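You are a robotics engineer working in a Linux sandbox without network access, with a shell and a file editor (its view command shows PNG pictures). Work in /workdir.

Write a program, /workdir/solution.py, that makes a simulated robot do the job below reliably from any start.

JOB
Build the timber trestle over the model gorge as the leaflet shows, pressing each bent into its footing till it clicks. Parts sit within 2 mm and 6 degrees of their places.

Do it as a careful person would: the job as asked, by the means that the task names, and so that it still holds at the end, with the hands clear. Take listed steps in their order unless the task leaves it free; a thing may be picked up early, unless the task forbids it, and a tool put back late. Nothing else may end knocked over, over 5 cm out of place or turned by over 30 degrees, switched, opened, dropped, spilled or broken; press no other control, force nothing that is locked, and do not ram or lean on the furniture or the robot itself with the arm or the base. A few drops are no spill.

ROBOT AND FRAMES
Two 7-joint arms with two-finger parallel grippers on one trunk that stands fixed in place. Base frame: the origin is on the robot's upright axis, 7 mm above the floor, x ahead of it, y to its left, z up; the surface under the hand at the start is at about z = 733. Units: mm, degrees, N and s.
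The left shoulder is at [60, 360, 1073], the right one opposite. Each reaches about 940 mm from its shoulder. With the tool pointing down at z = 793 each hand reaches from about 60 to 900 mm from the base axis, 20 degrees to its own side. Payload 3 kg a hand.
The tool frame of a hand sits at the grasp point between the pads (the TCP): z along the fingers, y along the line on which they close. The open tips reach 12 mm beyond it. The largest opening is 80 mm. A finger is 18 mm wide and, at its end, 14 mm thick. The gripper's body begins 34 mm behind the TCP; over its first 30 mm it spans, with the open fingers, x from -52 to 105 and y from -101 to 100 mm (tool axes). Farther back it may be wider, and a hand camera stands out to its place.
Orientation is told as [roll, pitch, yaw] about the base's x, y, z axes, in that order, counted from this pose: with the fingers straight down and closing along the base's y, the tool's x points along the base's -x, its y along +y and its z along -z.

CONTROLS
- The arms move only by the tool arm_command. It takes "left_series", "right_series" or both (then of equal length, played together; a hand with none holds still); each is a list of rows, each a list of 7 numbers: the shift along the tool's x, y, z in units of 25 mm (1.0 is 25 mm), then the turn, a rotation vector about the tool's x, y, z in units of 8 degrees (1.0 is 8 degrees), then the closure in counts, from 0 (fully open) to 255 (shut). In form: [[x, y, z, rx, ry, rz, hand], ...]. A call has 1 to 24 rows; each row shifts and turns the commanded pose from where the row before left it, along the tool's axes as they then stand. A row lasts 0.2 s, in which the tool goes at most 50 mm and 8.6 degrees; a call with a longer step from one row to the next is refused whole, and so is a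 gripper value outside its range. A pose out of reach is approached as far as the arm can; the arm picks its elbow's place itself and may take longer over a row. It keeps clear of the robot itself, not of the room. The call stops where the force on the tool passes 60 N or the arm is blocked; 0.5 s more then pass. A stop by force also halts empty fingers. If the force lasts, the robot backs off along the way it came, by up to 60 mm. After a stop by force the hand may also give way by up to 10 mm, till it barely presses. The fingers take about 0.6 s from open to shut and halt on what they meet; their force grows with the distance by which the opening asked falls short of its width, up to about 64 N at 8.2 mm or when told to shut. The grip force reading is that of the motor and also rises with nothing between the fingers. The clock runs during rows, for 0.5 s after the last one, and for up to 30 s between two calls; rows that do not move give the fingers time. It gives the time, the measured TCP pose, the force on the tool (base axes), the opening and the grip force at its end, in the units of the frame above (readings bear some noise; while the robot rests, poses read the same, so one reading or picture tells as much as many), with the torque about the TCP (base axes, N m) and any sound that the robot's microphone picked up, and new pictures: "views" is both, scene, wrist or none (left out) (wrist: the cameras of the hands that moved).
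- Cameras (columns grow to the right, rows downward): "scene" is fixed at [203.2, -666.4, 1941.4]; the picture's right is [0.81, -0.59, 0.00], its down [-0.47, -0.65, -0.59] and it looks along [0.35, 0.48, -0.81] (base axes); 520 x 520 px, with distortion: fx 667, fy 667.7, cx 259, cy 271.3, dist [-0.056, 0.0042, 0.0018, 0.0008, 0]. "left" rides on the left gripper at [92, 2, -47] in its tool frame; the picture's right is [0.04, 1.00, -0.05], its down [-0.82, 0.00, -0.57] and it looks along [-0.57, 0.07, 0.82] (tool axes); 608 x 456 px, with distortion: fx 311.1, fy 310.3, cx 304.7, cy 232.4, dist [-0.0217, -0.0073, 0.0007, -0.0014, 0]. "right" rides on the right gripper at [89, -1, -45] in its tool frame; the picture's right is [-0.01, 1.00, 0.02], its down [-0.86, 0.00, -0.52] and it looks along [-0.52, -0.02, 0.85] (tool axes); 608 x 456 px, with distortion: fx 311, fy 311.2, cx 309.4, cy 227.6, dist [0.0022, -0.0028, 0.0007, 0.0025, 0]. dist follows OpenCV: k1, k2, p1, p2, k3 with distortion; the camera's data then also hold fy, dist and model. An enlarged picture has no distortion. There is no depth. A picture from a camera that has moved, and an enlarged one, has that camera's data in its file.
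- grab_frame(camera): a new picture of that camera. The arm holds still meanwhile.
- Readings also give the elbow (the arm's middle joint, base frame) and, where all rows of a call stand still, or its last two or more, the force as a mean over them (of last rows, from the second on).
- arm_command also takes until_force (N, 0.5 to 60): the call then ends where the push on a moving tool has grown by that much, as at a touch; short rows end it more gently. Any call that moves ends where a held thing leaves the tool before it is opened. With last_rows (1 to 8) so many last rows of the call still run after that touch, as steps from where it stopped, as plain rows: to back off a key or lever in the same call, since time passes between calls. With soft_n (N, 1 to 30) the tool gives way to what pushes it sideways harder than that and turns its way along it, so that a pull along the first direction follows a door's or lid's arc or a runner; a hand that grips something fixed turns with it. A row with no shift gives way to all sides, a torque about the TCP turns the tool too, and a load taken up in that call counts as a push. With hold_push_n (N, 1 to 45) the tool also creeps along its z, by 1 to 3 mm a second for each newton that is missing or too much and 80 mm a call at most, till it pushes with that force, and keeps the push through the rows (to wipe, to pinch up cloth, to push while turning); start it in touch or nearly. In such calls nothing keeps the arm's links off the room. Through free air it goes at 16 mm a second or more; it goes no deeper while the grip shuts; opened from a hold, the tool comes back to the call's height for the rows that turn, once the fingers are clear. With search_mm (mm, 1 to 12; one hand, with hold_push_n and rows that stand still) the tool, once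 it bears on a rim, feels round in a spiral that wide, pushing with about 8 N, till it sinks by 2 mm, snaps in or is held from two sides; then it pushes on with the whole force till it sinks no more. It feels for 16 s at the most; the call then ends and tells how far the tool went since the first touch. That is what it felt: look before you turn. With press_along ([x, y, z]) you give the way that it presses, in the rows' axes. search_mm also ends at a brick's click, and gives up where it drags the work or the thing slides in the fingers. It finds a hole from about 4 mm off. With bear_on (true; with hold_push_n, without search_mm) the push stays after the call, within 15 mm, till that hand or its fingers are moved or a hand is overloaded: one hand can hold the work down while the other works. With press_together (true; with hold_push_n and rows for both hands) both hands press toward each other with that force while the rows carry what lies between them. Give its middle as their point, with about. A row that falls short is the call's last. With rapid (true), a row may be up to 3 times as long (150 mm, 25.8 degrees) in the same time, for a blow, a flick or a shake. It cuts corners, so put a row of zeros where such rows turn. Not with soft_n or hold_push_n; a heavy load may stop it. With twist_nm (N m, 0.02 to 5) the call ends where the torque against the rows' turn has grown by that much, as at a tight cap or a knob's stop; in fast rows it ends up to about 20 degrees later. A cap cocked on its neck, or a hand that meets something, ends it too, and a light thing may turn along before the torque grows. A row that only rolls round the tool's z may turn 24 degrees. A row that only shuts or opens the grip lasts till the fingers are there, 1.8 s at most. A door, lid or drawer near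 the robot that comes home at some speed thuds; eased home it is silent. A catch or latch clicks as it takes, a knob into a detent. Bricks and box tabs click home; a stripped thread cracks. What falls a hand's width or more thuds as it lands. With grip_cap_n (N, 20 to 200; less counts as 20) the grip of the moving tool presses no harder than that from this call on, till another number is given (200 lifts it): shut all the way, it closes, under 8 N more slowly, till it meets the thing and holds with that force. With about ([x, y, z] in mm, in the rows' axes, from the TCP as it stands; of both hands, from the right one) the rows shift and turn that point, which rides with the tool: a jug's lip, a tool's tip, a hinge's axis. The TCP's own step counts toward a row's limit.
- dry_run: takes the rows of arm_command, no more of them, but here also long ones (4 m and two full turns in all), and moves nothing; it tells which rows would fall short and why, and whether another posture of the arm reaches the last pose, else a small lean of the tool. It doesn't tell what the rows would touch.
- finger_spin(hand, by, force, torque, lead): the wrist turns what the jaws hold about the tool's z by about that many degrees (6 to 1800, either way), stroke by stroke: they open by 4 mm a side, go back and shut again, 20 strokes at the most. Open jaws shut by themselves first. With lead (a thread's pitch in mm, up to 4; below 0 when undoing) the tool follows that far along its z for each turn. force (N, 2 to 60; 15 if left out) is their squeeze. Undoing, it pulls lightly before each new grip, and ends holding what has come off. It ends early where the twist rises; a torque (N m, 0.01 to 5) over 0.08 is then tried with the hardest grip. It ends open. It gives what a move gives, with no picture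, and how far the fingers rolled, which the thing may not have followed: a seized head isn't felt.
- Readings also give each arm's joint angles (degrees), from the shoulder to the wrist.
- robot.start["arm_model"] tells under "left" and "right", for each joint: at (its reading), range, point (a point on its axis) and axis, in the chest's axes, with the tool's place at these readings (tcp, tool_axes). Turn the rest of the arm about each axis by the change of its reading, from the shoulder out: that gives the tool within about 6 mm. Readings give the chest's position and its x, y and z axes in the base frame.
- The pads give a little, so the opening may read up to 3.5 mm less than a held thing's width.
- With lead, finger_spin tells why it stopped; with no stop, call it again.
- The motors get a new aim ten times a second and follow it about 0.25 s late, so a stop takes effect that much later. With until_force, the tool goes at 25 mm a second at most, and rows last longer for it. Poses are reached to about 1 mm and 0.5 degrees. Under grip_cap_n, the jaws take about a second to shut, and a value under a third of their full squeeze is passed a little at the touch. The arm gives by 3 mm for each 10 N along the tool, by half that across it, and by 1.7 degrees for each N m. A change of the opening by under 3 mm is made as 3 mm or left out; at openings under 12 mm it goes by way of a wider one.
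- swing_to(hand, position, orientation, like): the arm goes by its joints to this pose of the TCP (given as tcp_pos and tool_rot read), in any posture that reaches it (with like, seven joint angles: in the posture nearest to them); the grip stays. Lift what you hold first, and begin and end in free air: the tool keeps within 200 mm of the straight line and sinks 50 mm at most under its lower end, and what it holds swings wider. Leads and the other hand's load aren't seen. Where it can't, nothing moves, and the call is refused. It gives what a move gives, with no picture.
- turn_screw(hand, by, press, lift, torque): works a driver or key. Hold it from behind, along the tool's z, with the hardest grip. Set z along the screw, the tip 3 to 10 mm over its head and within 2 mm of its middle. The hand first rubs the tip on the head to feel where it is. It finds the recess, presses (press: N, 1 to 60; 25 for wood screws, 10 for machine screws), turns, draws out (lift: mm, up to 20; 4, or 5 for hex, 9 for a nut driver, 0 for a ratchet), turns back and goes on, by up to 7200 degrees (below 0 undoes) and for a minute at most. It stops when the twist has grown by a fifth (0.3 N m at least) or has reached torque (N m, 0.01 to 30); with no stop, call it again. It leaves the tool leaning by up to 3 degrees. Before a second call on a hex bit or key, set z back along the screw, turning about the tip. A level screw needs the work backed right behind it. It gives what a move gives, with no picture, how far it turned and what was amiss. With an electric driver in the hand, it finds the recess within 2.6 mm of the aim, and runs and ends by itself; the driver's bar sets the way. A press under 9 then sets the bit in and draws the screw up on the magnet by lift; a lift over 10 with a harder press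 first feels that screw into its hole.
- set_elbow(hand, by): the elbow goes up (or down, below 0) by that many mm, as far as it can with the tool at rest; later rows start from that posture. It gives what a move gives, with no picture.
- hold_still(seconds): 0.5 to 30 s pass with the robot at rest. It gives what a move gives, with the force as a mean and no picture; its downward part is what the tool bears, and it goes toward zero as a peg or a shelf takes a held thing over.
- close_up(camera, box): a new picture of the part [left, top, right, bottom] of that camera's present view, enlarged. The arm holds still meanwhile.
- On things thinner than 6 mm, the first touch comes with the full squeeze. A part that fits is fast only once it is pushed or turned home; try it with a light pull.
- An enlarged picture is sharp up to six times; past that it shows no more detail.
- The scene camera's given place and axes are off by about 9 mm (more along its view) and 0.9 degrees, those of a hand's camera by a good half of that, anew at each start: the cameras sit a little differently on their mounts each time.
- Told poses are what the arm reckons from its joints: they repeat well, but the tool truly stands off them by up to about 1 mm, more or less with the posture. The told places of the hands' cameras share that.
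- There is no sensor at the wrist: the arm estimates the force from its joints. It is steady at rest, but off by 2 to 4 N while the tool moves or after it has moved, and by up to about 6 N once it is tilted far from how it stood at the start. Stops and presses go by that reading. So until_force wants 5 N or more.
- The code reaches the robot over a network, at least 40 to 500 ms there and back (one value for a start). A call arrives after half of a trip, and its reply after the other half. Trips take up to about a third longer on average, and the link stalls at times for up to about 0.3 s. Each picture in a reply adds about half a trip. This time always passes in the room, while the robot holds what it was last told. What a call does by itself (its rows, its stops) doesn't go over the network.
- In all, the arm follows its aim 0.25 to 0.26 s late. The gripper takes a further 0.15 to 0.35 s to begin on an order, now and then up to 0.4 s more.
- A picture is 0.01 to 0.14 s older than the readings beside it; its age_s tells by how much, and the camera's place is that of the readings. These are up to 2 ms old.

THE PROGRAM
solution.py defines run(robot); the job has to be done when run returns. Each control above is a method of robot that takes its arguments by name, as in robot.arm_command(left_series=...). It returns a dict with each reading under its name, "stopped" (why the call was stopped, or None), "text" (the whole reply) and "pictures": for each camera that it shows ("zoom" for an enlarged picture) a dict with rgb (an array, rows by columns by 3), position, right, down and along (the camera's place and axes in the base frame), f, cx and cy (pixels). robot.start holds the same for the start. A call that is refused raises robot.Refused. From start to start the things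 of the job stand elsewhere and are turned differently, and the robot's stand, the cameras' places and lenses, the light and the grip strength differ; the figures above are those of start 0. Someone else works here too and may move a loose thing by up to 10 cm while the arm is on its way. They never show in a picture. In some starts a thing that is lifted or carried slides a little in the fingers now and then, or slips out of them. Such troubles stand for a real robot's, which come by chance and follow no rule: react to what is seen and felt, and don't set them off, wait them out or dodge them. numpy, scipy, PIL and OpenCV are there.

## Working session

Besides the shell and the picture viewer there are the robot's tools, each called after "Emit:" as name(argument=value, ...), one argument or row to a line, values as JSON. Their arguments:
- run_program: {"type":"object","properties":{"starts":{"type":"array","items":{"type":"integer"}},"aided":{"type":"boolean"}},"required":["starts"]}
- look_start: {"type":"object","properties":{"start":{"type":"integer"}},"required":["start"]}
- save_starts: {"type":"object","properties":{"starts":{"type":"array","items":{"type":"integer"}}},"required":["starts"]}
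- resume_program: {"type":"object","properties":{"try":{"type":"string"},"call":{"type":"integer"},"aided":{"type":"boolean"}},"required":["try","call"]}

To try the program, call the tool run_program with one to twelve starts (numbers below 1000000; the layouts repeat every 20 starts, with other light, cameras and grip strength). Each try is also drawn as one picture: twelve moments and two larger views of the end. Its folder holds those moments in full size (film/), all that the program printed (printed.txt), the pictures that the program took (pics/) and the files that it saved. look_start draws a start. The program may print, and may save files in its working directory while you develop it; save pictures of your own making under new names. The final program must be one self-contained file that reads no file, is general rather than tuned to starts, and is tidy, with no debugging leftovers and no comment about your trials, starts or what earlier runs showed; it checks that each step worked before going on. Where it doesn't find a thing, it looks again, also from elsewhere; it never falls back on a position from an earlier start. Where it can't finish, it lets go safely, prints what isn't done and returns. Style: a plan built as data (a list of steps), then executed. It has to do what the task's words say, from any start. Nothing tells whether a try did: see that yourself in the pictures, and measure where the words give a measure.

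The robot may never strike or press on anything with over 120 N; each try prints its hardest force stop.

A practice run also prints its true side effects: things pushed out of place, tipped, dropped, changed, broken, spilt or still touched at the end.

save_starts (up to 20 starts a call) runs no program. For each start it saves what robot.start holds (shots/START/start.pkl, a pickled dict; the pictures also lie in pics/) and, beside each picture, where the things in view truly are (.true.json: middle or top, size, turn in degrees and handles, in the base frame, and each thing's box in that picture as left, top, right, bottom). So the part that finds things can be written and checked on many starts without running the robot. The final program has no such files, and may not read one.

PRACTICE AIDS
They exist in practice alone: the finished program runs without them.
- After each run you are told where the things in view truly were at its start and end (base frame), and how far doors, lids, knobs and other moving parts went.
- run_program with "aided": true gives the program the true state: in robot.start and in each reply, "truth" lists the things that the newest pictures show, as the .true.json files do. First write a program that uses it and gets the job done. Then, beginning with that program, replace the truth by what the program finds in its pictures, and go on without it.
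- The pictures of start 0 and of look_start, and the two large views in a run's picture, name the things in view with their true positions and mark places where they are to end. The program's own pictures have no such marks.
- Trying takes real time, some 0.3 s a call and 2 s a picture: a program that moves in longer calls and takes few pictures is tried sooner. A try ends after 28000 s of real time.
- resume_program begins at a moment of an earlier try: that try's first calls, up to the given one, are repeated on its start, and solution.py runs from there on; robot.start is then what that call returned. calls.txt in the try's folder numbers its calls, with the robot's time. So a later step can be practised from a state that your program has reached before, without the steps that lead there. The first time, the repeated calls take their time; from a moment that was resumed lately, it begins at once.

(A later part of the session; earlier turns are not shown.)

```bash
cd /workdir && cat src/30_vision.py
```

```text
# ---------------------------------------------------------------- pictures

# Middle and half width of each colour's tones, counted from the grey of the footings.
COLOURS = {
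    "grass": ((-0.4, -0.06, 0.34), (0.8, 0.1, 0.18)),
    "stone": ((0.0, -0.01, 0.0), (0.6, 0.04, 0.07)),
    "dark timber": ((-0.95, 0.18, 0.22), (0.6, 0.07, 0.15)),
    "light timber": ((-0.25, 0.25, 0.34), (0.36, 0.1, 0.16)),
    "sleepers": ((-0.75, 0.07, 0.04), (0.36, 0.06, 0.1)),
    "red": ((-0.4, 0.85, 0.4), (0.8, 0.45, 0.5)),
}


def camera_pose(picture):
    axes = np.array([picture["right"], picture["down"], picture["along"]], float).T
    return pose(picture["position"], Rotation.from_matrix(axes).as_matrix())


class View:
    """An undistorted picture. `told` is the camera's pose as reported, `at` the corrected one (to `wobble` mm)."""

    def __init__(self, picture, correction=np.eye(4), grey=None):
        self.rgb = np.ascontiguousarray(picture["rgb"], np.uint8)
        self.f = float(picture["f"])
        self.centre = np.array([picture["cx"], picture["cy"]], float) - 0.5
        if picture.get("dist") is not None:
            lens = np.array([[self.f, 0, self.centre[0]], [0, picture.get("fy", self.f), self.centre[1]], [0, 0, 1]])
            ideal = lens.copy()
            ideal[1, 1] = self.f
            self.rgb = cv2.undistort(self.rgb, lens, np.array(picture["dist"], float), None, ideal)
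        self.size = np.array(self.rgb.shape[1::-1])
        self.told = camera_pose(picture)
        self.at = self.told @ correction
        self.covers, self.wobble = [], 0.6
        self._tones, self._edges, self._likeness = {}, {}, {}
        self.grey = np.median(self.tones(1.2), (0, 1)) if grey is None else grey

    def tones(self, blur):
        """Logarithmic brightness and two colour differences: steps in them do not depend on the light."""
        if blur not in self._tones:
            r, g, b = cv2.split(np.log(cv2.GaussianBlur(self.rgb.astype(np.float32), (0, 0), 0.6) + 14))
            self._tones[blur] = cv2.GaussianBlur(cv2.merge([(r + g + b) / 3, r - g, (r + g) / 2 - b]), (0, 0), blur)
        return self._tones[blur]

    def likeness(self, middle, width):
        """How well each pixel matches a colour, from 0 to 1."""
        if middle not in self._likeness:
            off = (self.tones(0.7) - np.float32(self.grey + middle)) / np.float32(width)
            self._likeness[middle] = 1 / (1 + np.square(off * off).sum(2) ** 2)
        return self._likeness[middle]

    def edge_maps(self, slack):
        """For eight directions: how clearly an edge with that normal passes within `slack` pixels."""
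        slack = max(1, round(slack))
        if slack not in self._edges:
            blur = 0.7 if slack < 4 else 1.2 if slack < 8 else 2.0
            dx, dy = (cv2.Sobel(self.tones(blur), -1, *d, scale=0.3 * np.hypot(blur, 0.9)) for d in ((1, 0), (0, 1)))
            xx, yy, xy = (cv2.GaussianBlur(p.sum(2), (0, 0), blur) for p in (dx * dx, dy * dy, dx * dy))
            maps = []
            for angle in np.arange(8) * np.pi / 4:
                share = np.maximum((xx - yy) * np.float32(np.cos(angle)) + 2 * xy * np.float32(np.sin(angle)), 0)
                found = cv2.dilate((share / (xx + yy + 0.05 ** 2)) ** 2, disc(slack))
                maps.append(cv2.GaussianBlur(found, (0, 0), 0.6 * slack))
            self._edges[slack] = np.array(maps) - 0.5 * np.mean(maps, 0)
        return self._edges[slack]

    def flat(self, points):
        """Pixels of points given in the camera's axes."""
        return points[..., :2] / np.maximum(points[..., 2:], 1.0) * self.f + self.centre

    def pixels(self, points):
        return self.flat(apply(inverse(self.at), points))

    def shows(self, pixels, border=2):
        return np.all((pixels >= border) & (pixels <= self.size - 1 - border), -1)

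    def sees(self, points, covers=(), border=4):
        """Which of the points are in the picture and behind none of the covers (shape, pose, margin)."""
        local = apply(inverse(self.at), points)
        seen = self.shows(self.flat(local), border) & (local[:, 2] > 20)
        for shape, at, grow in [*covers, *self.covers]:
            if seen.any():
                seen[seen] = ~shape.hides(apply(inverse(at), self.at[:3, 3]), apply(inverse(at), points[seen]), grow)
        return seen

    def read(self, image, points):
        """The values of an image of this view's size at the pixels of points."""
        column, row = np.moveaxis(self.pixels(points).round().clip(0, self.size - 1).astype(int), -1, 0)
        return image[row, column]

    def rays(self, pixels):
        slopes = (np.asarray(pixels, float) - self.centre) / self.f
        return np.concatenate([slopes, np.ones_like(slopes[..., :1])], -1) @ self.at[:3, :3].T

    def on_level(self, pixels, z):
        rays = self.rays(pixels)
        return self.at[:3, 3] + rays * (z - self.at[2, 3]) / np.minimum(rays[..., 2:], -1e-3)


def disc(radius):
    return cv2.getStructuringElement(cv2.MORPH_ELLIPSE, (2 * radius + 1, 2 * radius + 1))


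def sample(image, pixels):
    grid = np.ascontiguousarray(pixels, np.float32).reshape(pixels.shape[0], -1, 2)
    found = cv2.remap(image, grid, None, cv2.INTER_LINEAR, borderMode=cv2.BORDER_REPLICATE)
    return found.reshape(pixels.shape[:-1] + image.shape[2:])


# ---------------------------------------------------------------- fitting shapes to edges

def visible_edges(view, shape, seen_as, covers, among=slice(None)):
    """Indices, pixels and picture normals of the edge points of a shape whose pose in the camera is seen_as."""
    index = shape.edges_seen(np.linalg.inv(seen_as)[:3, 3], among)
    points = apply(seen_as, shape.points[index])
    keep = view.sees(apply(view.at, points), covers)
    index, points = index[keep], points[keep]
    pixels = view.flat(points)
    along = view.flat(points + shape.along[index] @ seen_as[:3, :3].T) - pixels
    keep = np.linalg.norm(along, axis=1) * points[:, 2] / view.f > 0.3
    return index[keep], pixels[keep], unit(along[keep, ::-1] * (1, -1))


def edge_offsets(view, pixels, normals, reach):
    """Offsets along the normals of the three best steps in tone within reach, and their strengths."""
    blur = 0.7 if reach < 7 else 1.2 if reach < 16 else 2.0
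    pitch = 0.7 * blur
    steps = np.arange(-int(reach / pitch) - 2, int(reach / pitch) + 3) * pitch
    line = pixels[:, None] + steps[:, None] * normals[:, None]
    side = (normals[:, ::-1] * (1, -1))[:, None] * 1.5 * blur
    tones = [sample(view.tones(blur), line + k * side) for k in (-2, -1, 0, 1, 2)]
    mean = sum(tones) / 5
    across = np.linalg.norm(mean[:, 2:] - mean[:, :-2], axis=2) / (2 * pitch) * np.hypot(blur, 0.9) * 2.5
    skew = np.linalg.norm(tones[3] - tones[1], axis=2)[:, 2:-2] / (3 * blur) * np.hypot(blur, 0.9) * 2.5
    before, here, after = across[:, :-2], across[:, 1:-1], across[:, 2:]
    strength = np.where((here > before) & (here >= after) & (skew < 0.5 * here + 0.02), here, 0)
    offset = steps[2:-2] + pitch * np.clip(0.5 * (before - after) / np.minimum(before - 2 * here + after, -1e-9), -1, 1)
    best = np.argsort(-strength, 1)[:, :3]
    return np.take_along_axis(offset, best, 1), np.take_along_axis(strength, best, 1)


def lone_edges(pixels, normals, apart=3.0):
    """False for edge points that have a parallel edge so close by that the two blur into one."""
    delta = pixels[None] - pixels[:, None]
    across = np.abs((delta * normals[:, None]).sum(2))
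    near = (delta ** 2).sum(2) < 64
    return ~(near & (across > 0.6) & (across < apart) & (np.abs(normals @ normals.T) > 0.95)).any(1)


def on_outline(view, shape, seen_as, pixels, normals):
    """Which edge points have the shape on one side only."""
    back = np.linalg.inv(view.at @ seen_as)
    one, two = (shape.hides(apply(back, view.at[:3, 3]), apply(back, view.at[:3, 3] + 2000 * view.rays(pixels + k * normals)))
                for k in (-2, 2))
    return one ^ two


@dataclass
class Fit:
    values: np.ndarray
    spread: np.ndarray
    scores: list
    counts: list

    @property
    def score(self):
        """Share of the expected edge points at which the pictures show an edge."""
        return float(np.dot(self.scores, self.counts) / max(sum(self.counts), 25))

    @property
    def evidence(self):
        """Of two fits to the same pictures, the one that explains more edges has more of this."""
        return (self.score - 0.3) * sum(self.counts)


def fit_edges(sights, poses_of, leeway, reaches, values, most=350):
    """Find the values for which the shapes' edges lie on the pictures' edges.

    sights: (view, shape, covers); poses_of(values): the shape's pose in the camera for each sight;
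    leeway: how far each value may plausibly be from zero; reaches: search widths in mm, round by round;
    values: where to start.
    """
    leeway = np.asarray(leeway, float)
    for reach in reaches:
        found, counts = [], []
        for (view, shape, covers), seen_as in zip(sights, poses_of(values)):
            index, pixels, normals = visible_edges(view, shape, seen_as, covers)
            counts.append(len(index))
            keep = np.arange(len(index))[::len(index) // most + 1]
            per_mm = view.f / max(apply(seen_as, shape.points[index].mean(0) if len(index) else shape.middle)[2], 20)
            width = max(reach * per_mm, 2.0)
            if width < 7:
                keep = keep[lone_edges(pixels[keep], normals[keep])]
            index, pixels, normals = index[keep], pixels[keep], normals[keep]
            offset, strength = edge_offsets(view, pixels, normals, width) if len(index) else np.zeros((2, 0, 3))
            trust = strength ** 2 / (strength ** 2 + 0.07 ** 2) * np.sqrt(strength / (strength[:, :1] + 1e-9))
            if reach > 1.2 and (outer := on_outline(view, shape, seen_as, pixels, normals)).sum() > 0.1 * len(index):
                trust[~outer] *= 0.15
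            found.append((view, shape.points[index], normals, (pixels * normals).sum(1)[:, None] + offset, trust,
                          np.full(len(index), width), np.full(len(index), max(0.8, 0.16 * per_mm))))
        goal, trust, width, close = (np.concatenate([f[k] for f in found]) for k in (3, 4, 5, 6))

        def lines(trial):
            return np.concatenate([(f[0].flat(apply(T, f[1])) * f[2]).sum(1) for f, T in zip(found, poses_of(trial))])

        here = lines(values)
        slopes = np.array([(lines(values + 1e-3 * row) - here) * 1e3 for row in np.diag(leeway)]).T
        change, rows = np.zeros(len(leeway)), np.arange(len(here))
        for share in (0.7, 0.5, 0.35, 0.25, 0.2, 0.2):
            errors = goal - (here + slopes @ change)[:, None]
            weights = trust / (1 + (errors / (share * width[:, None] + 0.2)) ** 2) ** 2
            pick = weights.argmax(1)
            weight = weights[rows, pick] / (0.25 * width + 0.8) ** 2
            normal = slopes.T @ (slopes * weight[:, None]) + np.eye(len(leeway))
            change = np.linalg.solve(normal, slopes.T @ (weight * (goal[rows, pick] - here)) - values / leeway)
        values = values + change * leeway
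    hits = (np.minimum(trust * 2.5, 1) * (np.abs(goal - lines(values)[:, None]) < close[:, None])).max(1)
    scores = [h.mean() if len(h) else 0.0 for h in np.split(hits, np.cumsum([len(f[1]) for f in found])[:-1])]
    return Fit(values, np.sqrt(np.diag(np.linalg.inv(normal))) * leeway, scores, counts)


def fit_pose(shape, views, guess, leeway, reaches, covers=(), tries=1, hints=(), pivot=None):
    """The pose near the guess that fits the pictures.

    leeway: three shifts and three turns in the pivot's frame, which is the shape's middle unless given.
    The fit starts from each of the hints, then from ever farther round the guess.
    Each of several cameras may stand a little beside its reckoned place.
    """
    pivot = pose(apply(guess, shape.middle)) if pivot is None else pivot
    back = inverse(pivot) @ guess
    leeway = np.maximum([*leeway, *np.repeat([view.wobble * (len(views) > 1) for view in views], 2)], 1e-3)

    def placed(values):
        return pivot @ nudged(np.eye(4), values) @ back

    def poses_of(values):
        return [shift(*aside) @ inverse(view.at) @ placed(values) for view, aside in zip(views, values[6:].reshape(-1, 2))]

    def fit_from(start):
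        return fit_edges([(view, shape, covers) for view in views], poses_of, leeway, reaches, np.pad(start, (0, 2 * len(views))))

    moves = [inverse(pivot) @ hint @ inverse(back) for hint in hints or [guess]]
    best = max((fit_from(np.r_[T[:3, 3], spin_of(T)]) for T in moves), key=lambda fit: fit.score)
    for k, start in enumerate(np.random.default_rng(0).normal(size=(tries - 1, 6))):
        if best.score < 0.8 - 0.01 * k and (fit := fit_from((0.8 + 0.1 * k) * start * leeway[:6])).score > best.score + 0.02:
            best = fit
    return placed(best.values), best


# ---------------------------------------------------------------- searching for shapes

def grid(middle, half, pitch):
    axes = [m + pitch * np.arange(-int(h / pitch), int(h / pitch) + 1) for m, h in zip(middle, half)]
    return np.stack(np.meshgrid(*axes), -1).reshape(-1, len(axes))


class Search:
    """Looks for a shape whose core points have a colour, by rating many poses at once against the pictures."""

    def __init__(self, shape, core, colour, views, covers=()):
        self.shape, self.core, self.views, self.covers = shape, core, views, covers
        self.colours = [cv2.dilate(view.likeness(*COLOURS[colour]), disc(1)) for view in views]
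        shares = np.cumsum(shape.lengths ** -0.5)
        self.some = np.searchsorted(shares, np.linspace(0, shares[-1], 130))

    @staticmethod
    def project(view, poses, points):
        """Camera matrices of the poses, and for each pose the columns, rows and flat indices of the points."""
        lens = np.array([[view.f, 0, view.centre[0]], [0, view.f, view.centre[1]], [0, 0, 1]])
        matrices = np.moveaxis(lens @ inverse(view.at)[:3] @ poses, 1, 0).astype(np.float32, order="C")
        x, y, z = matrices @ np.c_[points, np.ones(len(points))].T.astype(np.float32)
        width, height = view.size.tolist()
        column, row = (np.clip(p / z.clip(1) + 0.5, 0, n - 1) for p, n in ((x, width), (y, height)))
        return matrices, column, row, row.astype(np.int32) * width + column.astype(np.int32)

    def tint(self, k, poses):
        return self.colours[k].take(self.project(self.views[k], poses, self.core)[3]).mean(1)

    def outline(self, k, poses, slack):
        view, shape, some = self.views[k], self.shape, self.some
        matrices, column, row, index = self.project(view, poses, shape.points[some])
        dx, dy, dz = matrices[..., :3] @ shape.along[some].T.astype(np.float32)
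        layer = (np.arctan2(column * dz - dx, dy - row * dz) * (8 / np.pi) + 8.5).astype(np.int32) & 7
        eyes = np.einsum("nji,nj->ni", poses[:, :3, :3], view.at[:3, 3] - poses[:, :3, 3])
        one, two = (eyes @ side.T > (side * shape.points[some]).sum(1) for side in shape.sides[:, some])
        seen = (one ^ two) | (one & ~shape.smooth[some])
        edges = view.edge_maps(slack * view.f / np.median(matrices[2, :, 3]).clip(50))
        return (edges.take(index + layer * edges[0].size) * seen).sum(1) / (seen.sum(1) + 2)

    def rate(self, poses, weights, slack=None):
        scores = np.zeros(len(poses))
        for k, weight in enumerate(weights.T):
            shown = np.flatnonzero(weight)
            for some in np.array_split(shown, len(shown) // 2000 + 1) if len(shown) else ():
                tint = self.tint(k, poses[some])
                scores[some] += weight[some] * (0.4 * tint + self.outline(k, poses[some], slack) if slack else tint)
        return scores

    def distinct(self, poses, scores, apart, count):
        """Indices of the best poses that differ from all better ones."""
        corners = poses[:, :3] @ np.r_[np.c_[self.shape.low, self.shape.high, self.shape.corners[1]], [[1, 1, 1]]]
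        left, best = np.argsort(-scores), []
        while len(left) and len(best) < count:
            best.append(left[0])
            left = left[np.abs(corners[left] - corners[left[0]]).max((1, 2)) > apart]
        return best

    def find(self, turns, places, slack, leeway, count=3):
        """The likeliest poses, best first. They start as shift(place) @ turn and may stray by about the leeway."""
        centres = places + apply(turns[0], self.shape.middle)
        seen = np.array([view.sees(centres, self.covers) for view in self.views]).T
        shares = seen / (seen.sum(1, keepdims=True) + 0.15)
        shifts = np.zeros((len(places), 4, 4))
        shifts[:, :3, 3] = places
        tints = np.array([self.rate(shifts + turn, shares) for turn in turns])
        order = np.argsort(-tints, axis=None)[:min((tints > 0.4).sum(), 60000)]
        if not len(order):
            return []
        turn, place = np.divmod(order, len(places))
        poses, weights = np.array(turns)[turn] + shifts[place], shares[place]
        keep = self.distinct(poses, self.rate(poses, weights, slack), 2 * slack, 8 * count)
        poses, weights = poses[keep], weights[keep]
        random, brood = np.random.default_rng(0), 50
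        for share in (1, 0.8, 0.6, 0.45, 0.3):
            steps = random.normal(size=(len(poses) * brood, 6)) * leeway * share
            steps[::brood] = 0
            trials = np.repeat(poses @ pose(self.shape.middle), brood, 0)
            trials[:, :3, 3] += steps[:, :3]
            trials[:, :3, :3] = Rotation.from_rotvec(steps[:, 3:], degrees=True).as_matrix() @ trials[:, :3, :3]
            trials = trials @ pose(-self.shape.middle)
            scores = self.rate(trials, np.repeat(weights, brood, 0), slack * (1 if share > 0.7 else 0.45))
            pick = scores.reshape(-1, brood).argmax(1) + brood * np.arange(len(poses))
            poses, scores = trials[pick], scores[pick]
        return list(poses[self.distinct(poses, scores, 1.5 * slack, count)])
```

```bash
cd /workdir && cat src/40_arm.py src/50_site.py
```

```text
# ---------------------------------------------------------------- the arms

DOWN = pose(turn=np.diag([-1.0, 1.0, -1.0]))
PAD_MIDDLE = 3.0
WRIST_LENGTH, WRIST_OFFSET = 207.0, 88.0
FINGER_TIP = 11.8
FULL_OPENING = 80.0
HARDEST_PRESS = 50.0


def tool_pose(at, yaw=0.0, pitch=0.0, roll=0.0):
    return pose(at) @ turned(z=yaw) @ turned(y=pitch) @ turned(x=roll) @ DOWN


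def tilt(tool):
    return lean(tool @ DOWN)


def finger_solids(opening):
    half = opening / 2
    finger = [block(18, 14.2, -5.5, FINGER_TIP, (0, half + 7.1)),
              np.array([ring(21, 9, -22, (0, half + 21)), ring(18, 7, -5.5, (0, half + 11))]),
              block(21, 14.5, -34, -22, (0, half + 18.3))]
    return [solid * (1, side, 1) for solid in finger for side in (-1, 1)]


def body_solids(mount):
    """The gripper's body, the box on its back, the camera, and the wrist."""
    return [block(42, 204, -125, -34), block(62, 70, -110, -75), block(24, 40, -82, -43, (-41, 0)),
            apply(mount, block(30, 30, -35, 0)), drum(90, 90, -160, -110, 8), drum(60, 60, -290, -160, 8)]


class Arm:
    """One arm. `at` is its measured tool pose, `aim` the pose that its commands are believed to lead to."""

    def __init__(self, robot, name, clicks):
        self.robot, self.name, self.clicks = robot, name, clicks
        self.side = 1 if name == "left" else -1
        start = robot.start
        self.shoulder = np.add(start["chest position"], start["arm_model"][name]["point"][0])
        self.note(start)
        self.aim, self.closure = self.at, 0
        self.frame = View(start["pictures"][name])
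        self.told_mount = inverse(self.at) @ self.frame.told
        self.correction, self.grey = np.eye(4), None

    @property
    def mount(self):
        return self.told_mount @ self.correction

    def note(self, reply):
        roll, pitch, yaw = reply[f"{self.name}_tool_rot"]
        self.at = tool_pose(reply[f"{self.name}_tcp_pos"], yaw, pitch, roll)
        self.opening = reply[f"{self.name}_width"]
        self.force = np.array(reply[f"{self.name}_force"])
        self.stopped = reply["stopped"]
        self.listen(reply)

    def listen(self, reply):
        self.clicks += [line for line in reply["text"].splitlines()
                        if line.startswith("heard") and ("snap" in line or "click" in line)]

    # What it can reach

    def effort(self, tools, most=712):
        """The price of tool poses by the posture that they need; infinite out of reach."""
        x, y, z = np.moveaxis(np.einsum("...i,...ij->...j", self.shoulder - tools[..., :3, 3], tools[..., :3, :3]), -1, 0)
        stretch = np.hypot(np.hypot(x, y) - WRIST_OFFSET, z + WRIST_LENGTH)
        last_joint = (self.side * np.degrees(np.arctan2(y, x)) + 225) % 360 - 225
        slant = np.degrees(np.arccos(np.clip(-tools[..., 2, 2], -1, 1)))
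        price = (0.2 * slant + 0.3 * np.maximum(slant - 45, 0) + 0.025 * np.abs(last_joint)
                 + 0.15 * np.maximum(stretch - 670, 0) + np.maximum(stretch - 704, 0))
        return np.where((stretch > 260) & (stretch < most) & (np.abs(last_joint + 45) < 152) & (slant < 72), price, np.inf)

    def reaches(self, tool):
        return self.effort(tool, 697) < np.inf

    def retreats(self, point):
        """Ever longer shifts that bring the point towards the arm."""
        return np.outer(np.arange(0, 400, 25), unit((self.shoulder - point) * (1, 1, 0)) + (0, 0, 0.15))

    def attitude(self, T):
        """The tool's tilt vector and its yaw, the latter on the branch that the last joint can turn to."""
        axis = np.cross((0, 0, -1), T[:3, 2])
        tipped = unit(axis) * tilt(T)
        x, y, _ = T[:3, 3] - self.shoulder
        bearing = np.degrees(np.arctan2(y, x))
        yaw = heading(turned(*-tipped) @ T @ DOWN)
        return np.array([*tipped[:2], bearing + self.side * ((self.side * (yaw - bearing) + 225) % 360 - 225)])

    def line(self, A, B, step=45.0):
        """Poses after A up to B, each a row's length from the one before."""
        a, b = (np.r_[T[:3, 3], self.attitude(T)] for T in (A, B))
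        count = int(max(np.linalg.norm((b - a)[:3]) / step, (np.linalg.norm((b - a)[3:5]) + abs(b[5] - a[5])) / 8)) + 1
        return [pose(v[:3]) @ turned(*v[3:5]) @ turned(z=v[5]) @ DOWN for v in np.linspace(a, b, count + 1)[1:]]

    def rows(self, poses):
        steps = [inverse(A) @ B for A, B in itertools.pairwise([self.aim, *poses])]
        return [[*(T[:3, 3] / 25).tolist(), *(spin_of(T) / 8).tolist(), self.closure] for T in steps]

    def can_follow(self, *targets):
        """Asks the robot whether the arm gets through these poses."""
        poses = [T for A, B in itertools.pairwise([self.aim, *targets]) for T in self.line(A, B)[::-1][::9][::-1]]
        try:
            return "fall short" not in self.robot.dry_run(**{f"{self.name}_series": self.rows(poses[:24])})["text"]
        except self.robot.Refused:
            return False

    # Moving

    def follow(self, poses, **options):
        """Go through the poses, a row each. False if the call was stopped."""
        for first in range(0, len(poses), 24):
            some = poses[first:first + 24]
            self.note(self.robot.arm_command(**{f"{self.name}_series": self.rows(some)}, **options))
            distance, angle = gap(self.at, some[-1])
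            rested = len(some) > 3 and some[-4] is some[-1]
            self.aim = self.at if self.stopped or (rested and (distance > 2.5 or angle > 1.2)) else some[-1]
            if self.stopped:
                return False
        return True

    def go(self, *targets, step=45.0, rest=0, **options):
        """Go through the targets; with rows of rest, ease into the last one."""
        poses = [self.aim, *(T for A, B in itertools.pairwise([self.aim, *targets]) for T in self.line(A, B, step))]
        if rest:
            poses[-1:] = [*(between(*poses[-2:], share) for share in (0.55, 0.85)), *poses[-1:] * (rest + 1)]
        return self.follow(poses[1:], **options)

    def settle(self, target):
        """Come down to the target, and allow for the lag that the joints' friction leaves."""
        above = shift(z=4) @ target
        for _ in range(3):
            if not self.follow([*self.line(self.aim, above, 8), above, *self.line(above, target, 1.1), target]):
                return
            distance, angle = gap(self.at, target)
            say('     settle', self.at[:3, 3] - target[:3, 3], round(angle, 2))
            self.aim = between(target, self.at, 1.0 if distance > 1 else 0.5)
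            if distance < 0.8 and angle < 0.6:
                return

    def lower(self, target, force, beyond=12.0):
        """Go straight down through the target until the force has grown by that much. True if it did."""
        height = self.aim[2, 3] - target[2, 3]
        heights = np.linspace(height, -beyond, int(np.clip(height + beyond, 2, 24)))
        if self.follow([shift(z=z) @ target for z in heights], until_force=force):
            return False
        self.aim = shift(z=self.at[2, 3] - target[2, 3]) @ target
        return True

    def press(self, target):
        """Touch the target and press ever harder until something clicks. The arm's sideways give is steered out."""
        free, clicks = self.force, len(self.clicks)
        if not self.lower(target, 6, 16):
            return
        touch = self.aim
        way = 0.32 * unit((self.shoulder - target[:3, 3]) * (1, 1, 0)) - (0, 0, 1)
        for _ in range(14):
            force = self.force - free
            say('     press', self.at[:3, 3] - target[:3, 3], force)
            if len(self.clicks) > clicks or force[2] > HARDEST_PRESS:
                break
            deeper = pose(3.5 * way + force * (0.25, 0.25, 0)) @ self.aim
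            if not self.follow([between(self.aim, deeper, 0.5), deeper]):
                return
        self.go(touch, step=6)

    def move_fingers(self, opening):
        self.set_opening(opening)
        self.follow([self.aim] * 3)

    def set_opening(self, opening):
        """Takes effect with the next move."""
        self.closure = round(255 * (1 - min(opening, FULL_OPENING) / FULL_OPENING))

    # Looking

    def facing(self, target, distance, yaw, pitch, roll):
        """The tool pose of that attitude in which the camera faces the target from that distance."""
        turn = tool_pose((0, 0, 0), yaw, pitch, roll)
        return pose(target - apply(turn @ self.mount @ turned(x=6), (0, 0, distance))) @ turn

    def view_poses(self, eye, target):
        """The tool poses in reach that put the camera at the eye, facing the target; the handiest first."""
        along = unit(target - eye)
        right = unit(np.cross((1, 0, 0), along))
        facing = pose(eye, np.c_[right, np.cross(along, right), along])
        poses = [facing @ turned(z=roll) @ turned(x=-6) @ inverse(self.mount) for roll in range(0, 360, 10)]
        yaw = self.attitude(self.aim)[2]
        return sorted((T for T in poses if self.reaches(T) and tilt(T) < 45),
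                      key=lambda T: tilt(T) + 0.2 * abs(self.attitude(T)[2] - yaw))

    def shoot(self, points=None, margin=8.0):
        """A picture, enlarged as far as the points with a margin in mm still fit in."""
        size = self.frame.size.astype(float)
        middle, extent = size / 2, size
        if points is not None:
            local = apply(inverse(self.at @ self.mount), points)
            pixels = np.clip(self.frame.flat(local), 0, size)
            needed = np.ptp(pixels, axis=0) + 2 * margin * self.frame.f / max(local[:, 2].mean(), 50)
            extent = size * np.clip((needed / size).max(), 1 / 6, 1)
            middle = np.clip((pixels.min(0) + pixels.max(0)) / 2, extent / 2, size - extent / 2)
        box = np.r_[middle - extent / 2, middle + extent / 2].round().astype(int).tolist()
        reply = self.robot.close_up(camera=self.name, box=box)
        self.listen(reply)
        view = View(reply["pictures"]["zoom"], self.correction, self.grey)
        self.at = view.told @ inverse(self.told_mount)
        view.covers.append((Shape(finger_solids(self.opening), drawn=0), self.at, 1.0))
        return view


# ---------------------------------------------------------------- what is known of the work

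# How far round its last known place a part is looked for: at first, and once it has been moved or dropped.
NEAR, FAR = 45.0, 125.0


@dataclass(eq=False)
class Part:
    """askew: it need not lie flat; sure: its pose is known from close by; doubt: NEAR or FAR."""
    kind: Kind
    at: np.ndarray
    fit: Fit = None
    askew: bool = False
    sure: bool = False
    built: bool = False
    doubt: float = NEAR

    @property
    def middle(self):
        return apply(self.at, self.kind.shape.middle)

    @property
    def corners(self):
        return apply(self.at, self.kind.hull.corners)

    def misfit(self, goal, within=np.inf):
        """How far its underside, as far as that is within a distance of its middle, lies beside and above the goal."""
        corners = self.kind.hull.corners
        off = apply(self.at - goal, corners[corners[:, 2] < 0.1].clip(-within, within))
        return np.linalg.norm(off[:, :2].mean(0)), off[:, 2].max()

    def overlaps(self, other):
        return any(a.kind.hull.distance(apply(inverse(a.at) @ b.at, b.kind.skin)).min() < -1.5
                   or a.kind.hull.distance(apply(inverse(a.at), [b.middle]))[0] < 0
                   for a, b in ((self, other), (other, self)))


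class Relief:
    """The height of whatever stands on each square millimetre in front of the robot."""
    CORNER, SIZE = np.array([150, -750]), np.array([1100, 1500])

    def __init__(self, heights):
        self.heights = np.full(self.SIZE, heights, np.float32)
        self._widened = {}

    def cells(self, points):
        return (points[:, :2] - self.CORNER).round().astype(int).clip(0, self.SIZE - 1)

    def add(self, shapes, at):
        self._widened = {}
        for solid in (apply(at, solid) for shape in shapes for solid in shape.solids):
            cells = self.cells(solid.reshape(-1, 3))
            window = tuple(slice(a, b + 1) for a, b in zip(cells.min(0), cells.max(0)))
            planes = faces(solid)
            rise = np.where(np.abs(planes[:, 2]) < 1e-6, 1e-6, planes[:, 2])
            cuts = -((np.moveaxis(np.mgrid[window], 0, -1) + self.CORNER) @ planes[:, :2].T + planes[:, 3]) / rise
            top, bottom = cuts[..., rise > 0].min(2), cuts[..., rise < 0].max(2)
            self.heights[window] = np.maximum(self.heights[window], np.where(top > bottom, top, 0))

    def clearance(self, points, margin):
        """How far the lowest of the points is above everything within the margin around it."""
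        if margin not in self._widened:
            self._widened[margin] = cv2.dilate(self.heights, disc(margin))
        return (points[:, 2] - self._widened[margin][tuple(self.cells(points).T)]).min()


class Site:
    """The gorge on its board, the leaflet, the parts, and the heights of whatever else stands about."""

    def __init__(self, at, scale):
        self.at, self.scale = at, scale
        self.kinds = make_kinds(scale)
        self.gorge = gorge_shape(scale)
        self.terrain = Shape([scale * solid for solid in terrain_solids()], drawn=0)
        self.board = Shape([scale * fixture_solids()[0]], drawn=0)
        self.holders = [Shape([scale * solid for solid in holder], drawn=0) for holder in holder_solids()]
        self.table = at[2, 3] - BOARD_THICKNESS * scale
        self.leaflet = None
        self.parts, self.mistaken = [], []
        self.clutter = Relief(self.table - 50)
        self.ground = self.lay_ground()

    def lay_ground(self):
        ground = Relief(self.table)
        ground.add([self.gorge, Shape([self.scale * solid for solid in fixture_solids()], drawn=0)], self.at)
        ground.add([self.leaflet] if self.leaflet else [], np.eye(4))
        return ground

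    def move(self, at):
        """The board has slid, and all that is on it."""
        for part in self.parts:
            if self.off_board([part.middle[:2]])[0] < 0:
                part.at, part.sure = at @ inverse(self.at) @ part.at, False
        self.at = at
        self.ground = self.lay_ground()

    def point(self, x, y, z=0.0):
        return apply(self.at, self.scale * np.array([x, y, z], float))

    def place(self, step):
        return pose(self.point(*step.place), self.at[:3, :3])

    def off_board(self, spots):
        """How far (x, y) spots lie outside the board; negative on it."""
        local = apply(inverse(self.at), np.c_[spots, np.zeros(len(spots))])
        return np.maximum(self.board.low - local, local - self.board.high)[:, :2].max(1)

    def add_leaflet(self, at, scale):
        self.leaflet = Shape([apply(at, scale * slab([(-3, -5), (185, -5), (185, 249), (143.5, 249)], -200, 200))], drawn=0)
        self.ground = self.lay_ground()

    def covers(self, but=None):
        return [(self.terrain, self.at, -0.5), (self.leaflet, np.eye(4), 0.0),
                *[(holder, self.at, -0.6) for holder in self.holders],
                *[(part.kind.hull, part.at, -0.2) for part in self.parts if part is not but]]

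    def relief(self, but=None, more=()):
        relief = Relief(self.ground.heights)
        for part in [*self.parts, *more]:
            if part is not but:
                relief.add([part.kind.hull], part.at)
        return relief

    def loose(self, kind):
        return [part for part in self.parts if part.kind is kind and not part.built]

    def lacks(self, kind):
        return sum(part.kind is kind for part in self.parts) < kind.count

    def coloured(self, colour, views, points):
        """Which of the points show the colour in most of the pictures that have them in sight."""
        matches = np.array([view.shows(view.pixels(points)) & (view.read(cv2.dilate(
            cv2.blur(view.likeness(*COLOURS[colour]), (3, 3)), disc(round(view.f / 80))), points) > 0.55) for view in views])
        some = np.flatnonzero(matches.any(0))
        seen = np.array([view.sees(points[some], self.covers()) for view in views])
        return some[(seen & matches[:, some]).sum(0) > np.maximum(0.7 * seen.sum(0), min(1, len(views) - 1))]

    def fitted(self, kind, views, guesses, askew=False):
        """Parts fitted to the pictures from the guesses, but for those that lie inside something else."""
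        turn, parts = np.degrees(2 / kind.shape.radius), []
        leeway = (2, 2, 3, turn, turn, turn) if askew else (2, 2, 0.7, 0.2 * turn, 0.2 * turn, turn)
        for guess in guesses:
            at, fit = fit_pose(kind.shape, views, guess, leeway, (4, 2.5, 1.5, 1, 0.7), self.covers(),
                               hints=[guess @ mimic for mimic in kind.mimics])
            inside = min(shape.distance(apply(inverse(self.at) @ at, kind.skin)).min() for shape in (self.gorge, self.board))
            part = Part(kind, at, fit, askew)
            if inside > -4 and fit.score > 0.4 and not any(map(part.overlaps, self.parts)):
                parts.append(part)
        return parts

    def resting(self, kind, views, middle, half, rests):
        """Parts of a kind that may be lying flat on the board or the table."""
        spots = grid(middle[:2], half, 4)
        outside = self.off_board(spots)
        levels = [(self.table, outside > 0), *[(self.at[2, 3] + z, outside < 4) for z in {0, kind.raised}]]
        places = np.concatenate([np.c_[spots, np.full(len(spots), z)][keep] for z, keep in levels])
        search = Search(kind.sketch, kind.core, kind.colour, views, self.covers())
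        turn = np.degrees(2 / kind.shape.radius)
        guesses = []
        for rest in rests:
            some = self.coloured(kind.colour, views, places + apply(rest, kind.core.mean(0)) * (0, 0, 1))
            sweep = 360 / len(kind.twins) if rest is kind.rests[0] else 360
            turns = [turned(z=yaw) @ rest for yaw in np.arange(0, sweep, 2 * turn)]
            guesses += search.find(turns, places[some], 2.5, (2, 2, 0, 0, 0, turn), 2 if kind.raised else 6)
        return self.fitted(kind, views, guesses)

    def leaning(self, kind, views, middle, half):
        """Parts of a kind that may be lying any way round, on whatever they have come to rest."""
        points = grid((*middle[:2], self.table + 60), (*half, 58), 5)
        points = points[self.coloured(kind.colour, views, points)]
        points = points[self.board.distance(apply(inverse(self.at), points)) > 2]
        turns = [pose(turn=R) @ pose(-kind.core.mean(0)) for R in Rotation.random(2500, random_state=0).as_matrix()]
        points = np.random.default_rng(0).permutation(points)[:400]
        search = Search(kind.sketch, kind.core, kind.colour, views, self.covers())
        return self.fitted(kind, views, search.find(turns, points, 3, (2, 2, 3, 6, 6, 6), 8), askew=True)

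    def candidates(self, kind, views, middle, half, thorough):
        usual = len(kind.rests) if kind.shape.radius < 26 else 1
        found = self.resting(kind, views, middle, half, kind.rests[:usual])
        if thorough and not any(part.fit.score > 0.7 for part in found):
            found += self.resting(kind, views, middle, half, kind.rests[usual:])
        if thorough and not any(part.fit.score > 0.7 for part in found):
            found += self.leaning(kind, views, middle, half)
        return found

    def find_parts(self, views, middle, half, wanted=None):
        """Find the loose parts within a region anew. Those of the wanted kind may lie any way round."""
        former = [part for part in self.parts if not part.built and np.all(np.abs(part.corners - middle)[:, :2] < half)]
        self.parts = [part for part in self.parts if part not in former]
        known = len(self.parts)
        for colour in ("sleepers", "light timber", "dark timber", "red", "stone"):
            hints = [again for part in former if part.kind.colour == colour
                     for again in self.fitted(part.kind, views, [part.at], part.askew)]
            if wanted and wanted.colour != colour:
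                self.admit([part for part in hints if part.fit.score > 0.55])
            while self.admit(hints + [part for kind in self.kinds.values() if kind.colour == colour and self.lacks(kind)
                                      for part in self.candidates(kind, views, middle, half, kind is wanted)]):
                pass
        return self.parts[known:]

    def admit(self, candidates):
        """Take on the best candidate, and further ones as long as they are clear. True if any was taken."""
        known = len(self.parts)
        for part in sorted(candidates, key=self.belief, reverse=True):
            if self.lacks(part.kind) and not any(map(part.overlaps, self.parts)):
                if len(self.parts) > known and part.fit.score < 0.62:
                    break
                self.parts.append(part)
        return len(self.parts) > known

    def belief(self, part):
        """The evidence for a part, less where a closer look has already shown that none is there."""
        return part.fit.evidence / 4 ** sum(np.linalg.norm(part.middle - other.middle) < 15 for other in self.mistaken)

    def find_clutter(self, views):
        """Beside the board, a column is taken up as far as no picture shows the bare table through it."""
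        spots = grid(self.at[:2, 3], (400, 650), 6)
        spots = np.c_[spots, np.full(len(spots), self.table)]
        apart = np.sort([self.off_board(spots[:, :2]), self.leaflet.distance(spots),
                         *[part.kind.hull.distance(apply(inverse(part.at), spots)) for part in self.parts]], 0)
        spots = spots[(apart[0] > 15) & (apart[0] + apart[1] > 85)]
        levels = np.arange(6, 170, 12)
        blocked, free = np.zeros((2, len(levels), len(spots)), bool)
        for view in views:
            shown = spots[view.sees(spots, self.covers()[:2]) & (spots[:, 0] < self.at[0, 3] + 100)]
            tone = np.median(view.read(view.tones(0.7), shown), 0) - view.grey
            plain = np.linalg.norm(view.tones(1.2) - view.tones(3.5), axis=2) < 0.035
            plain &= cv2.blur(view.likeness(tuple(tone), (0.9, 0.07, 0.1)), (3, 3)) > 0.5
            bare = cv2.morphologyEx(cv2.medianBlur(np.uint8(plain), 3), cv2.MORPH_OPEN, disc(round(view.f / 18))) > 0
            for k, level in enumerate(levels):
                points = spots + (0, 0, level)
                seen, through = view.sees(points, self.covers()[:2]), view.read(bare, points)
                free[k] |= seen & through
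                blocked[k] |= seen & ~through
        heights = 12 * np.cumprod(~free, 0).sum(0) * blocked[0]
        self.clutter.add([Shape([block(7, 7, 0, h, spot)], drawn=0) for spot, h in zip(spots, heights) if h > 36],
                         shift(z=self.table))
```

```bash
cd /workdir && cat src/60_grasp.py; cat dev/rec.py dev/ov.py dev/sub.py
```

```text
# ---------------------------------------------------------------- choosing grasps

# Where on the pads (tool x, z) a grip's point may lie, and the price of that.
PAD_SPOTS = (((0, 3), 0), ((0, 6), 1), ((0, 8.5), 3), ((-3.5, 6.5), 2.5), ((3.5, 6.5), 2.5),
             ((-5.5, 8.5), 6), ((5.5, 8.5), 6), ((-7, 10), 10), ((7, 10), 10))
# Angles by which the closing fingers may turn a part that cannot be taken squarely.
TWISTS = (-45, -30, -15, 15, 30, 45)
# Room between each open finger and the part, and its price.
GAPS = ((6.0, 0), (4.0, 1.5), (2.5, 5), (1.6, 14))
RELEASE_GAP = 2.5
# The price of coming within (sideways, vertical) mm of something.
FINGER_ROOM = (((0, 0.6), np.inf), ((1, 0.6), 25), ((2, 0.6), 6), ((4, 0.6), 2), ((0, 2), 2.5))
BODY_ROOM = (((3, 2), np.inf), ((7, 5), 15), ((14, 12), 5))
CLUTTER_ROOM = (((0, -40), 60), ((4, 0), 30), ((14, 10), 12))
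DETOUR_PRICE, DEAREST = 30, 250


@lru_cache(None)
def finger_points(opening):
    return skin(finger_solids(opening), 3)


@lru_cache(None)
def body_points(arm):
    return skin(body_solids(arm.mount), 9)


@lru_cache(None)
def hand_shape(arm, opening):
    return Shape(finger_solids(opening) + body_solids(arm.mount), drawn=0)


@dataclass
class Grasp:
    """hold: the tool's pose in the part's frame; twist: how the part turns as it is gripped; goal: where it goes."""
    price: float
    arm: Arm
    part: Part
    hold: np.ndarray
    twist: np.ndarray
    width: float
    opening: float
    rough: bool
    goal: np.ndarray = None
    first_hold: np.ndarray = None

    @property
    def take(self):
        return self.part.at @ self.twist @ self.hold

    @property
    def put(self):
        return self.goal @ self.hold

    def holds(self):
        return self.arm.opening > 3 if self.rough else -3.6 < self.arm.opening - self.width < 2


def ways_to_hold(part, arms, relief, rough):
    """Grasps on a part as it lies, priced by its grips alone. Rough ones twist it or take it by its corners."""
    up = part.at[2, :3]
    pads = [(price, turned(y=angle) @ shift(-x, 0, -depth))
            for angle in range(-70, 71, 5) for (x, depth), price in PAD_SPOTS]
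    for grip, angle in itertools.product(part.kind.grips, (0, *TWISTS)):
        if rough != (grip.corners or angle != 0) or abs(angle) * grip.width > (0 if grip.corners else 950):
            continue
        twist = pose(grip.point) @ turned(*angle * up) @ pose(-grip.point)
        room = [relief.clearance(apply(part.at @ T, part.kind.skin), 0) for T in (twist, np.eye(4))]
        if abs(grip.axis @ up) > 0.8 or room[0] < min(room[1], 0) - 1:
            continue
        span = (grip.width + 18 * np.sin(np.radians(abs(angle)))) / np.cos(np.radians(angle))
        for y in (grip.axis, -grip.axis):
            z = unit((up @ y) * y - up)
            frame = pose(grip.point, np.c_[np.cross(y, z), y, z])
            for (price, pad), arm in itertools.product(pads, arms):
                yield Grasp(grip.cost + price + 0.5 * abs(angle), arm, part, frame @ pad, twist, grip.width, span, rough)


def nearness(relief, points, room):
    total = 0
    for (margin, lift), price in room:
        if total < np.inf and relief.clearance(points, margin) < lift:
            total += price
    return total


def crowding(site, relief, arm, tool, openings):
    """The price of a tool pose by what the hand comes near to, and the best of the openings (price, mm) there."""
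    body = apply(tool, body_points(arm))
    price, best = nearness(relief, body, BODY_ROOM), (np.inf, FULL_OPENING)
    for extra, opening in openings:
        if price + extra < best[0]:
            best = min(best, (price + extra + nearness(relief, apply(tool, finger_points(opening)), FINGER_ROOM), opening))
    return best[0] + (best[0] < np.inf and nearness(site.clutter, body, CLUTTER_ROOM)), best[1]


def plan_grasps(site, relief, arms, part, goals, rough=False, limit=DEAREST):
    """The cheapest grasps that take a part from where it lies to one of the goals (price, pose)."""
    options, grasps = list(ways_to_hold(part, arms, relief, rough)), []
    extras, places = (np.array(column) for column in zip(*goals))
    totals = np.zeros((len(options), len(goals)))
    for arm in arms:
        some = [k for k, grasp in enumerate(options) if grasp.arm is arm]
        takes, holds = (np.reshape([getattr(options[k], name) for k in some], (-1, 1, 4, 4)) for name in ("take", "hold"))
        totals[some] = np.c_[[options[k].price for k in some]] + arm.effort(takes) + extras + arm.effort(places @ holds)
    for k in np.argsort(totals.min(1)):
        grasp, arm = options[k], options[k].arm
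        if totals[k].min() >= limit:
            break
        start, grasp.opening = crowding(site, relief, arm, grasp.take, [
            (extra, grasp.opening + 2 * room) for room, extra in GAPS if grasp.opening + 2 * room < FULL_OPENING])
        if (start + totals[k].min() >= limit
                or hand_shape(arm, grasp.width).distance(apply(inverse(grasp.hold), part.kind.skin)).min() < -0.8):
            continue
        grasp.price, release = limit, [(0, min(grasp.width + 2 * RELEASE_GAP, FULL_OPENING))]
        for n in np.argsort(totals[k]):
            if start + totals[k, n] < grasp.price:
                price = start + totals[k, n] + crowding(site, relief, arm, places[n] @ grasp.hold, release)[0]
                if price < grasp.price:
                    grasp.price, grasp.goal = price, places[n]
        if grasp.price < limit:
            grasps = sorted([*grasps, grasp], key=lambda one: one.price)[:40]
            limit = grasps[-1].price if len(grasps) == 40 else limit
    return grasps


def free_spot(site, relief, kind):
    """A spot on the table in front of the board with room for a part and the fingers round it."""
    radius = kind.shape.radius
    patch = apply(pose(turn=site.at[:3, :3]), grid((0, 0, 0), (25 + (radius if radius < 100 else 25), 25 + radius, 0), 5))
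    spots = grid((site.point(-255, 0)[0], 0, site.table), (70, 300, 0), 10)
    for spot in sorted(spots, key=lambda spot: 0.4 * abs(spot[1]) - spot[0]):
        if relief.clearance(spot + patch, 4) > -1 and site.clutter.clearance(grid(spot, (130, 130, 0), 10), 4) > -40:
            return spot
    raise Failure("there is no room to set a part down")


def resting_goals(site, relief, part):
    """Poses (price, pose) on a free spot, from which the part falls upright, or else onto a side."""
    kind, up = part.kind, part.at[2, :3]
    spot = pose(free_spot(site, relief, kind), site.at[:3, :3])
    goals = []
    for rest in kind.rests:
        upright = rest is kind.rests[0]
        x, y, z = np.ptp(apply(rest, kind.hull.corners), axis=0)
        for face in [rest] if upright else [rest @ twin for twin in kind.twins]:
            angle = np.degrees(np.arccos(np.clip(face[2, :3] @ up, -1, 1)))
            if angle > 110 or lean(rest) > min(110, lean(part.at) + 45):
                continue
            for fall in np.arange(0, min(angle + 1, 0.9 * np.degrees(np.arctan2(min(x, y), z))), 7.5):
                tipped = kind.grounded(face @ turned(*fall * unit(np.cross(up, face[2, :3]))))
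                goals += [(DETOUR_PRICE * (1 if upright else 3.5) + 0.4 * fall + 2 * abs(np.sin(np.radians(yaw))),
                           spot @ turned(z=yaw) @ tipped) for yaw in range(0, 360, 180 if kind.shape.radius > 100 else 45)]
    return goals


def plan_detours(site, relief, arms, part, limit):
    """The cheapest grasps that take a part to a free spot."""
    goals = resting_goals(site, relief, part) if limit > DETOUR_PRICE else []
    grasps = plan_grasps(site, relief, arms, part, goals, False, limit) if goals else []
    if (limit := grasps[0].price + 5 if grasps else limit) > DETOUR_PRICE + 20:
        grasps += plan_grasps(site, relief, arms, part, goals, True, limit)
    return sorted(grasps, key=lambda grasp: grasp.price)


def plan_moves(site, arms, part, goal, standing=()):
    """Grasps for a part: straight to its goal, or to a free spot where that is easier. Other parts may be standing."""
    relief = site.relief(part, standing)
    grasps = plan_grasps(site, relief, arms, part, [(0, goal @ twin) for twin in part.kind.twins])
    grasps += plan_detours(site, relief, arms, part, grasps[0].price + 5 if grasps else DEAREST)
    return sorted(grasps, key=lambda grasp: grasp.price)



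# ---- development recorder (not part of the final program)
import pickle as _pk, time as _time
np.set_printoptions(precision=2,suppress=True,linewidth=200)
_LIMIT=2400;_OUT=[];_LOG=[];_TXT=[];_B=[];_T0=_time.time()
def say(*a): _TXT.append(f'[{len(_LOG):3} {_time.time()-_T0:4.0f}] '+' '.join(map(str,a)))
_print=print
def print(*a): say('!!',*a);_print(*a)
_shoot=Arm.shoot
def _rec_shoot(self,*a,**k):
    b=self.at;v=_shoot(self,*a,**k);s=_B[0].site
    _LOG.append(dict(arm=self.name,told=v.told,f=v.f,centre=v.centre,at=self.at,opening=self.opening,correction=self.correction,grey=v.grey,fits=[],truth=_TR[-1],
        site=s and (s.at,s.scale,s.leaflet and s.leaflet.solids,[(p.kind.name,p.at,p.built) for p in s.parts])))
    v.number=len(_LOG)
    return v
Arm.shoot=_rec_shoot
_fit_edges=fit_edges
def fit_edges(sights,poses_of,*a,**k):
    f=_fit_edges(sights,poses_of,*a,**k)
    for (v,shape,_),T in zip(sights,poses_of(f.values)):
        if hasattr(v,'number'): _LOG[v.number-1]['fits'].append((shape.radius,T,f.score))
    return f
_init=Surveyor.__init__
def _rec_init(self,robot): _B.append(self);_init(self,robot)
Surveyor.__init__=_rec_init
_follow=Arm.follow;_note=Arm.note
def _rec_note(self,reply):
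    _note(self,reply);self.text=reply['text'];self.heard=' '.join(l for l in self.text.splitlines() if l.startswith('heard'))
Arm.note=_rec_note
def _rec_follow(self,poses,**o):
    if _time.time()-_T0>_LIMIT and not _OUT: _OUT.append(1);raise Failure('DEV TIME LIMIT')
    r=_follow(self,poses,**o)
    if self.stopped and 'as was asked' not in self.stopped or not self.stopped and (self.aim is self.at or gap(self.at,poses[-1])[0]>6 and len(poses)>2) or self.heard and 'snap' not in self.heard or 'short' in self.text:
        say('   ** MOVE',self.name,self.stopped,self.heard,self.at[:3,3],poses[-1][:3,3],self.attitude(poses[-1]),self.force,self.opening,[l for l in self.text.splitlines() if 'short' in l])
    return r
Arm.follow=_rec_follow
_find=Site.find_parts
def _rec_find(self,*a,**k):
    r=_find(self,*a,**k);say('   found',*[f'{p.kind.name[:5]}{p.middle.round().astype(int).tolist()}L{lean(p.at):.0f}:{p.fit.score:.2f}' for p in r]);return r
Site.find_parts=_rec_find
_run=run
_TR=[None]
class _Proxy:
    def __init__(s,r): s.r=r
    def __getattr__(s,n): return getattr(s.r,n)
    def close_up(s,**k):
        x=s.r.close_up(**k);_TR.append(x.get('truth'));return x
def run(robot):
    robot=_Proxy(robot)
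    try: _run(robot)
    finally:
        s=_B[0].site
        _pk.dump(dict(views=_LOG,truth=robot.start.get('truth'),extra=None,clutter=s and s.clutter.heights[::3,::3].astype(np.float16)),open('log.pkl','wb'))
        say('cpu',_time.process_time());open('log.txt','w').write('\n'.join(_TXT)+'\n')
"ov.py START cols scale n... : recorded views with their best fits (negative n: plain)"
exec(open('/workdir/dev/tools.py').read())
r=Run(int(sys.argv[1]) if sys.argv[1].isdigit() else sys.argv[1]);I=[];S=rsite(r,len(r.log))
shapes={round(s.radius,3):s for s in [S.gorge]+[k.shape for k in S.kinds.values()]}
for n in map(int,sys.argv[4:]):
    v=rview(r,abs(n));items=[]
    for rad,T,sc in sorted(v.e['fits'],key=lambda f:-f[2]) if n>0 else []:
        sh=shapes.get(round(rad,3))
        if sh and sc>.3 and all(s is not sh or np.linalg.norm(apply(v.at@T-U,sh.middle))>15 for s,U in items): items.append((sh,v.at@T))
    im=draw(v,items);cv2.putText(im,str(abs(n)),(5,25),0,.8,(255,0,0),2);I.append(im)
mont(I,int(sys.argv[2]),float(sys.argv[3]))
def sub(f,a,b):
    import glob
    f=glob.glob('/workdir/src/%s*.py'%f)[0] if f.isdigit() else f
    s=open(f).read();assert s.count(a)==1,(f,s.count(a),a);open(f,'w').write(s.replace(a,b))
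def between_(f,a,b,new):
    "replace from the start of a up to (not including) b"
    import glob
    f=glob.glob('/workdir/src/%s*.py'%f)[0] if f.isdigit() else f
    s=open(f).read();assert s.count(a)==1,(f,s.count(a),a);i=s.index(a);j=s.index(b,i+1) if b else len(s);open(f,'w').write(s[:i]+new+s[j:])
```

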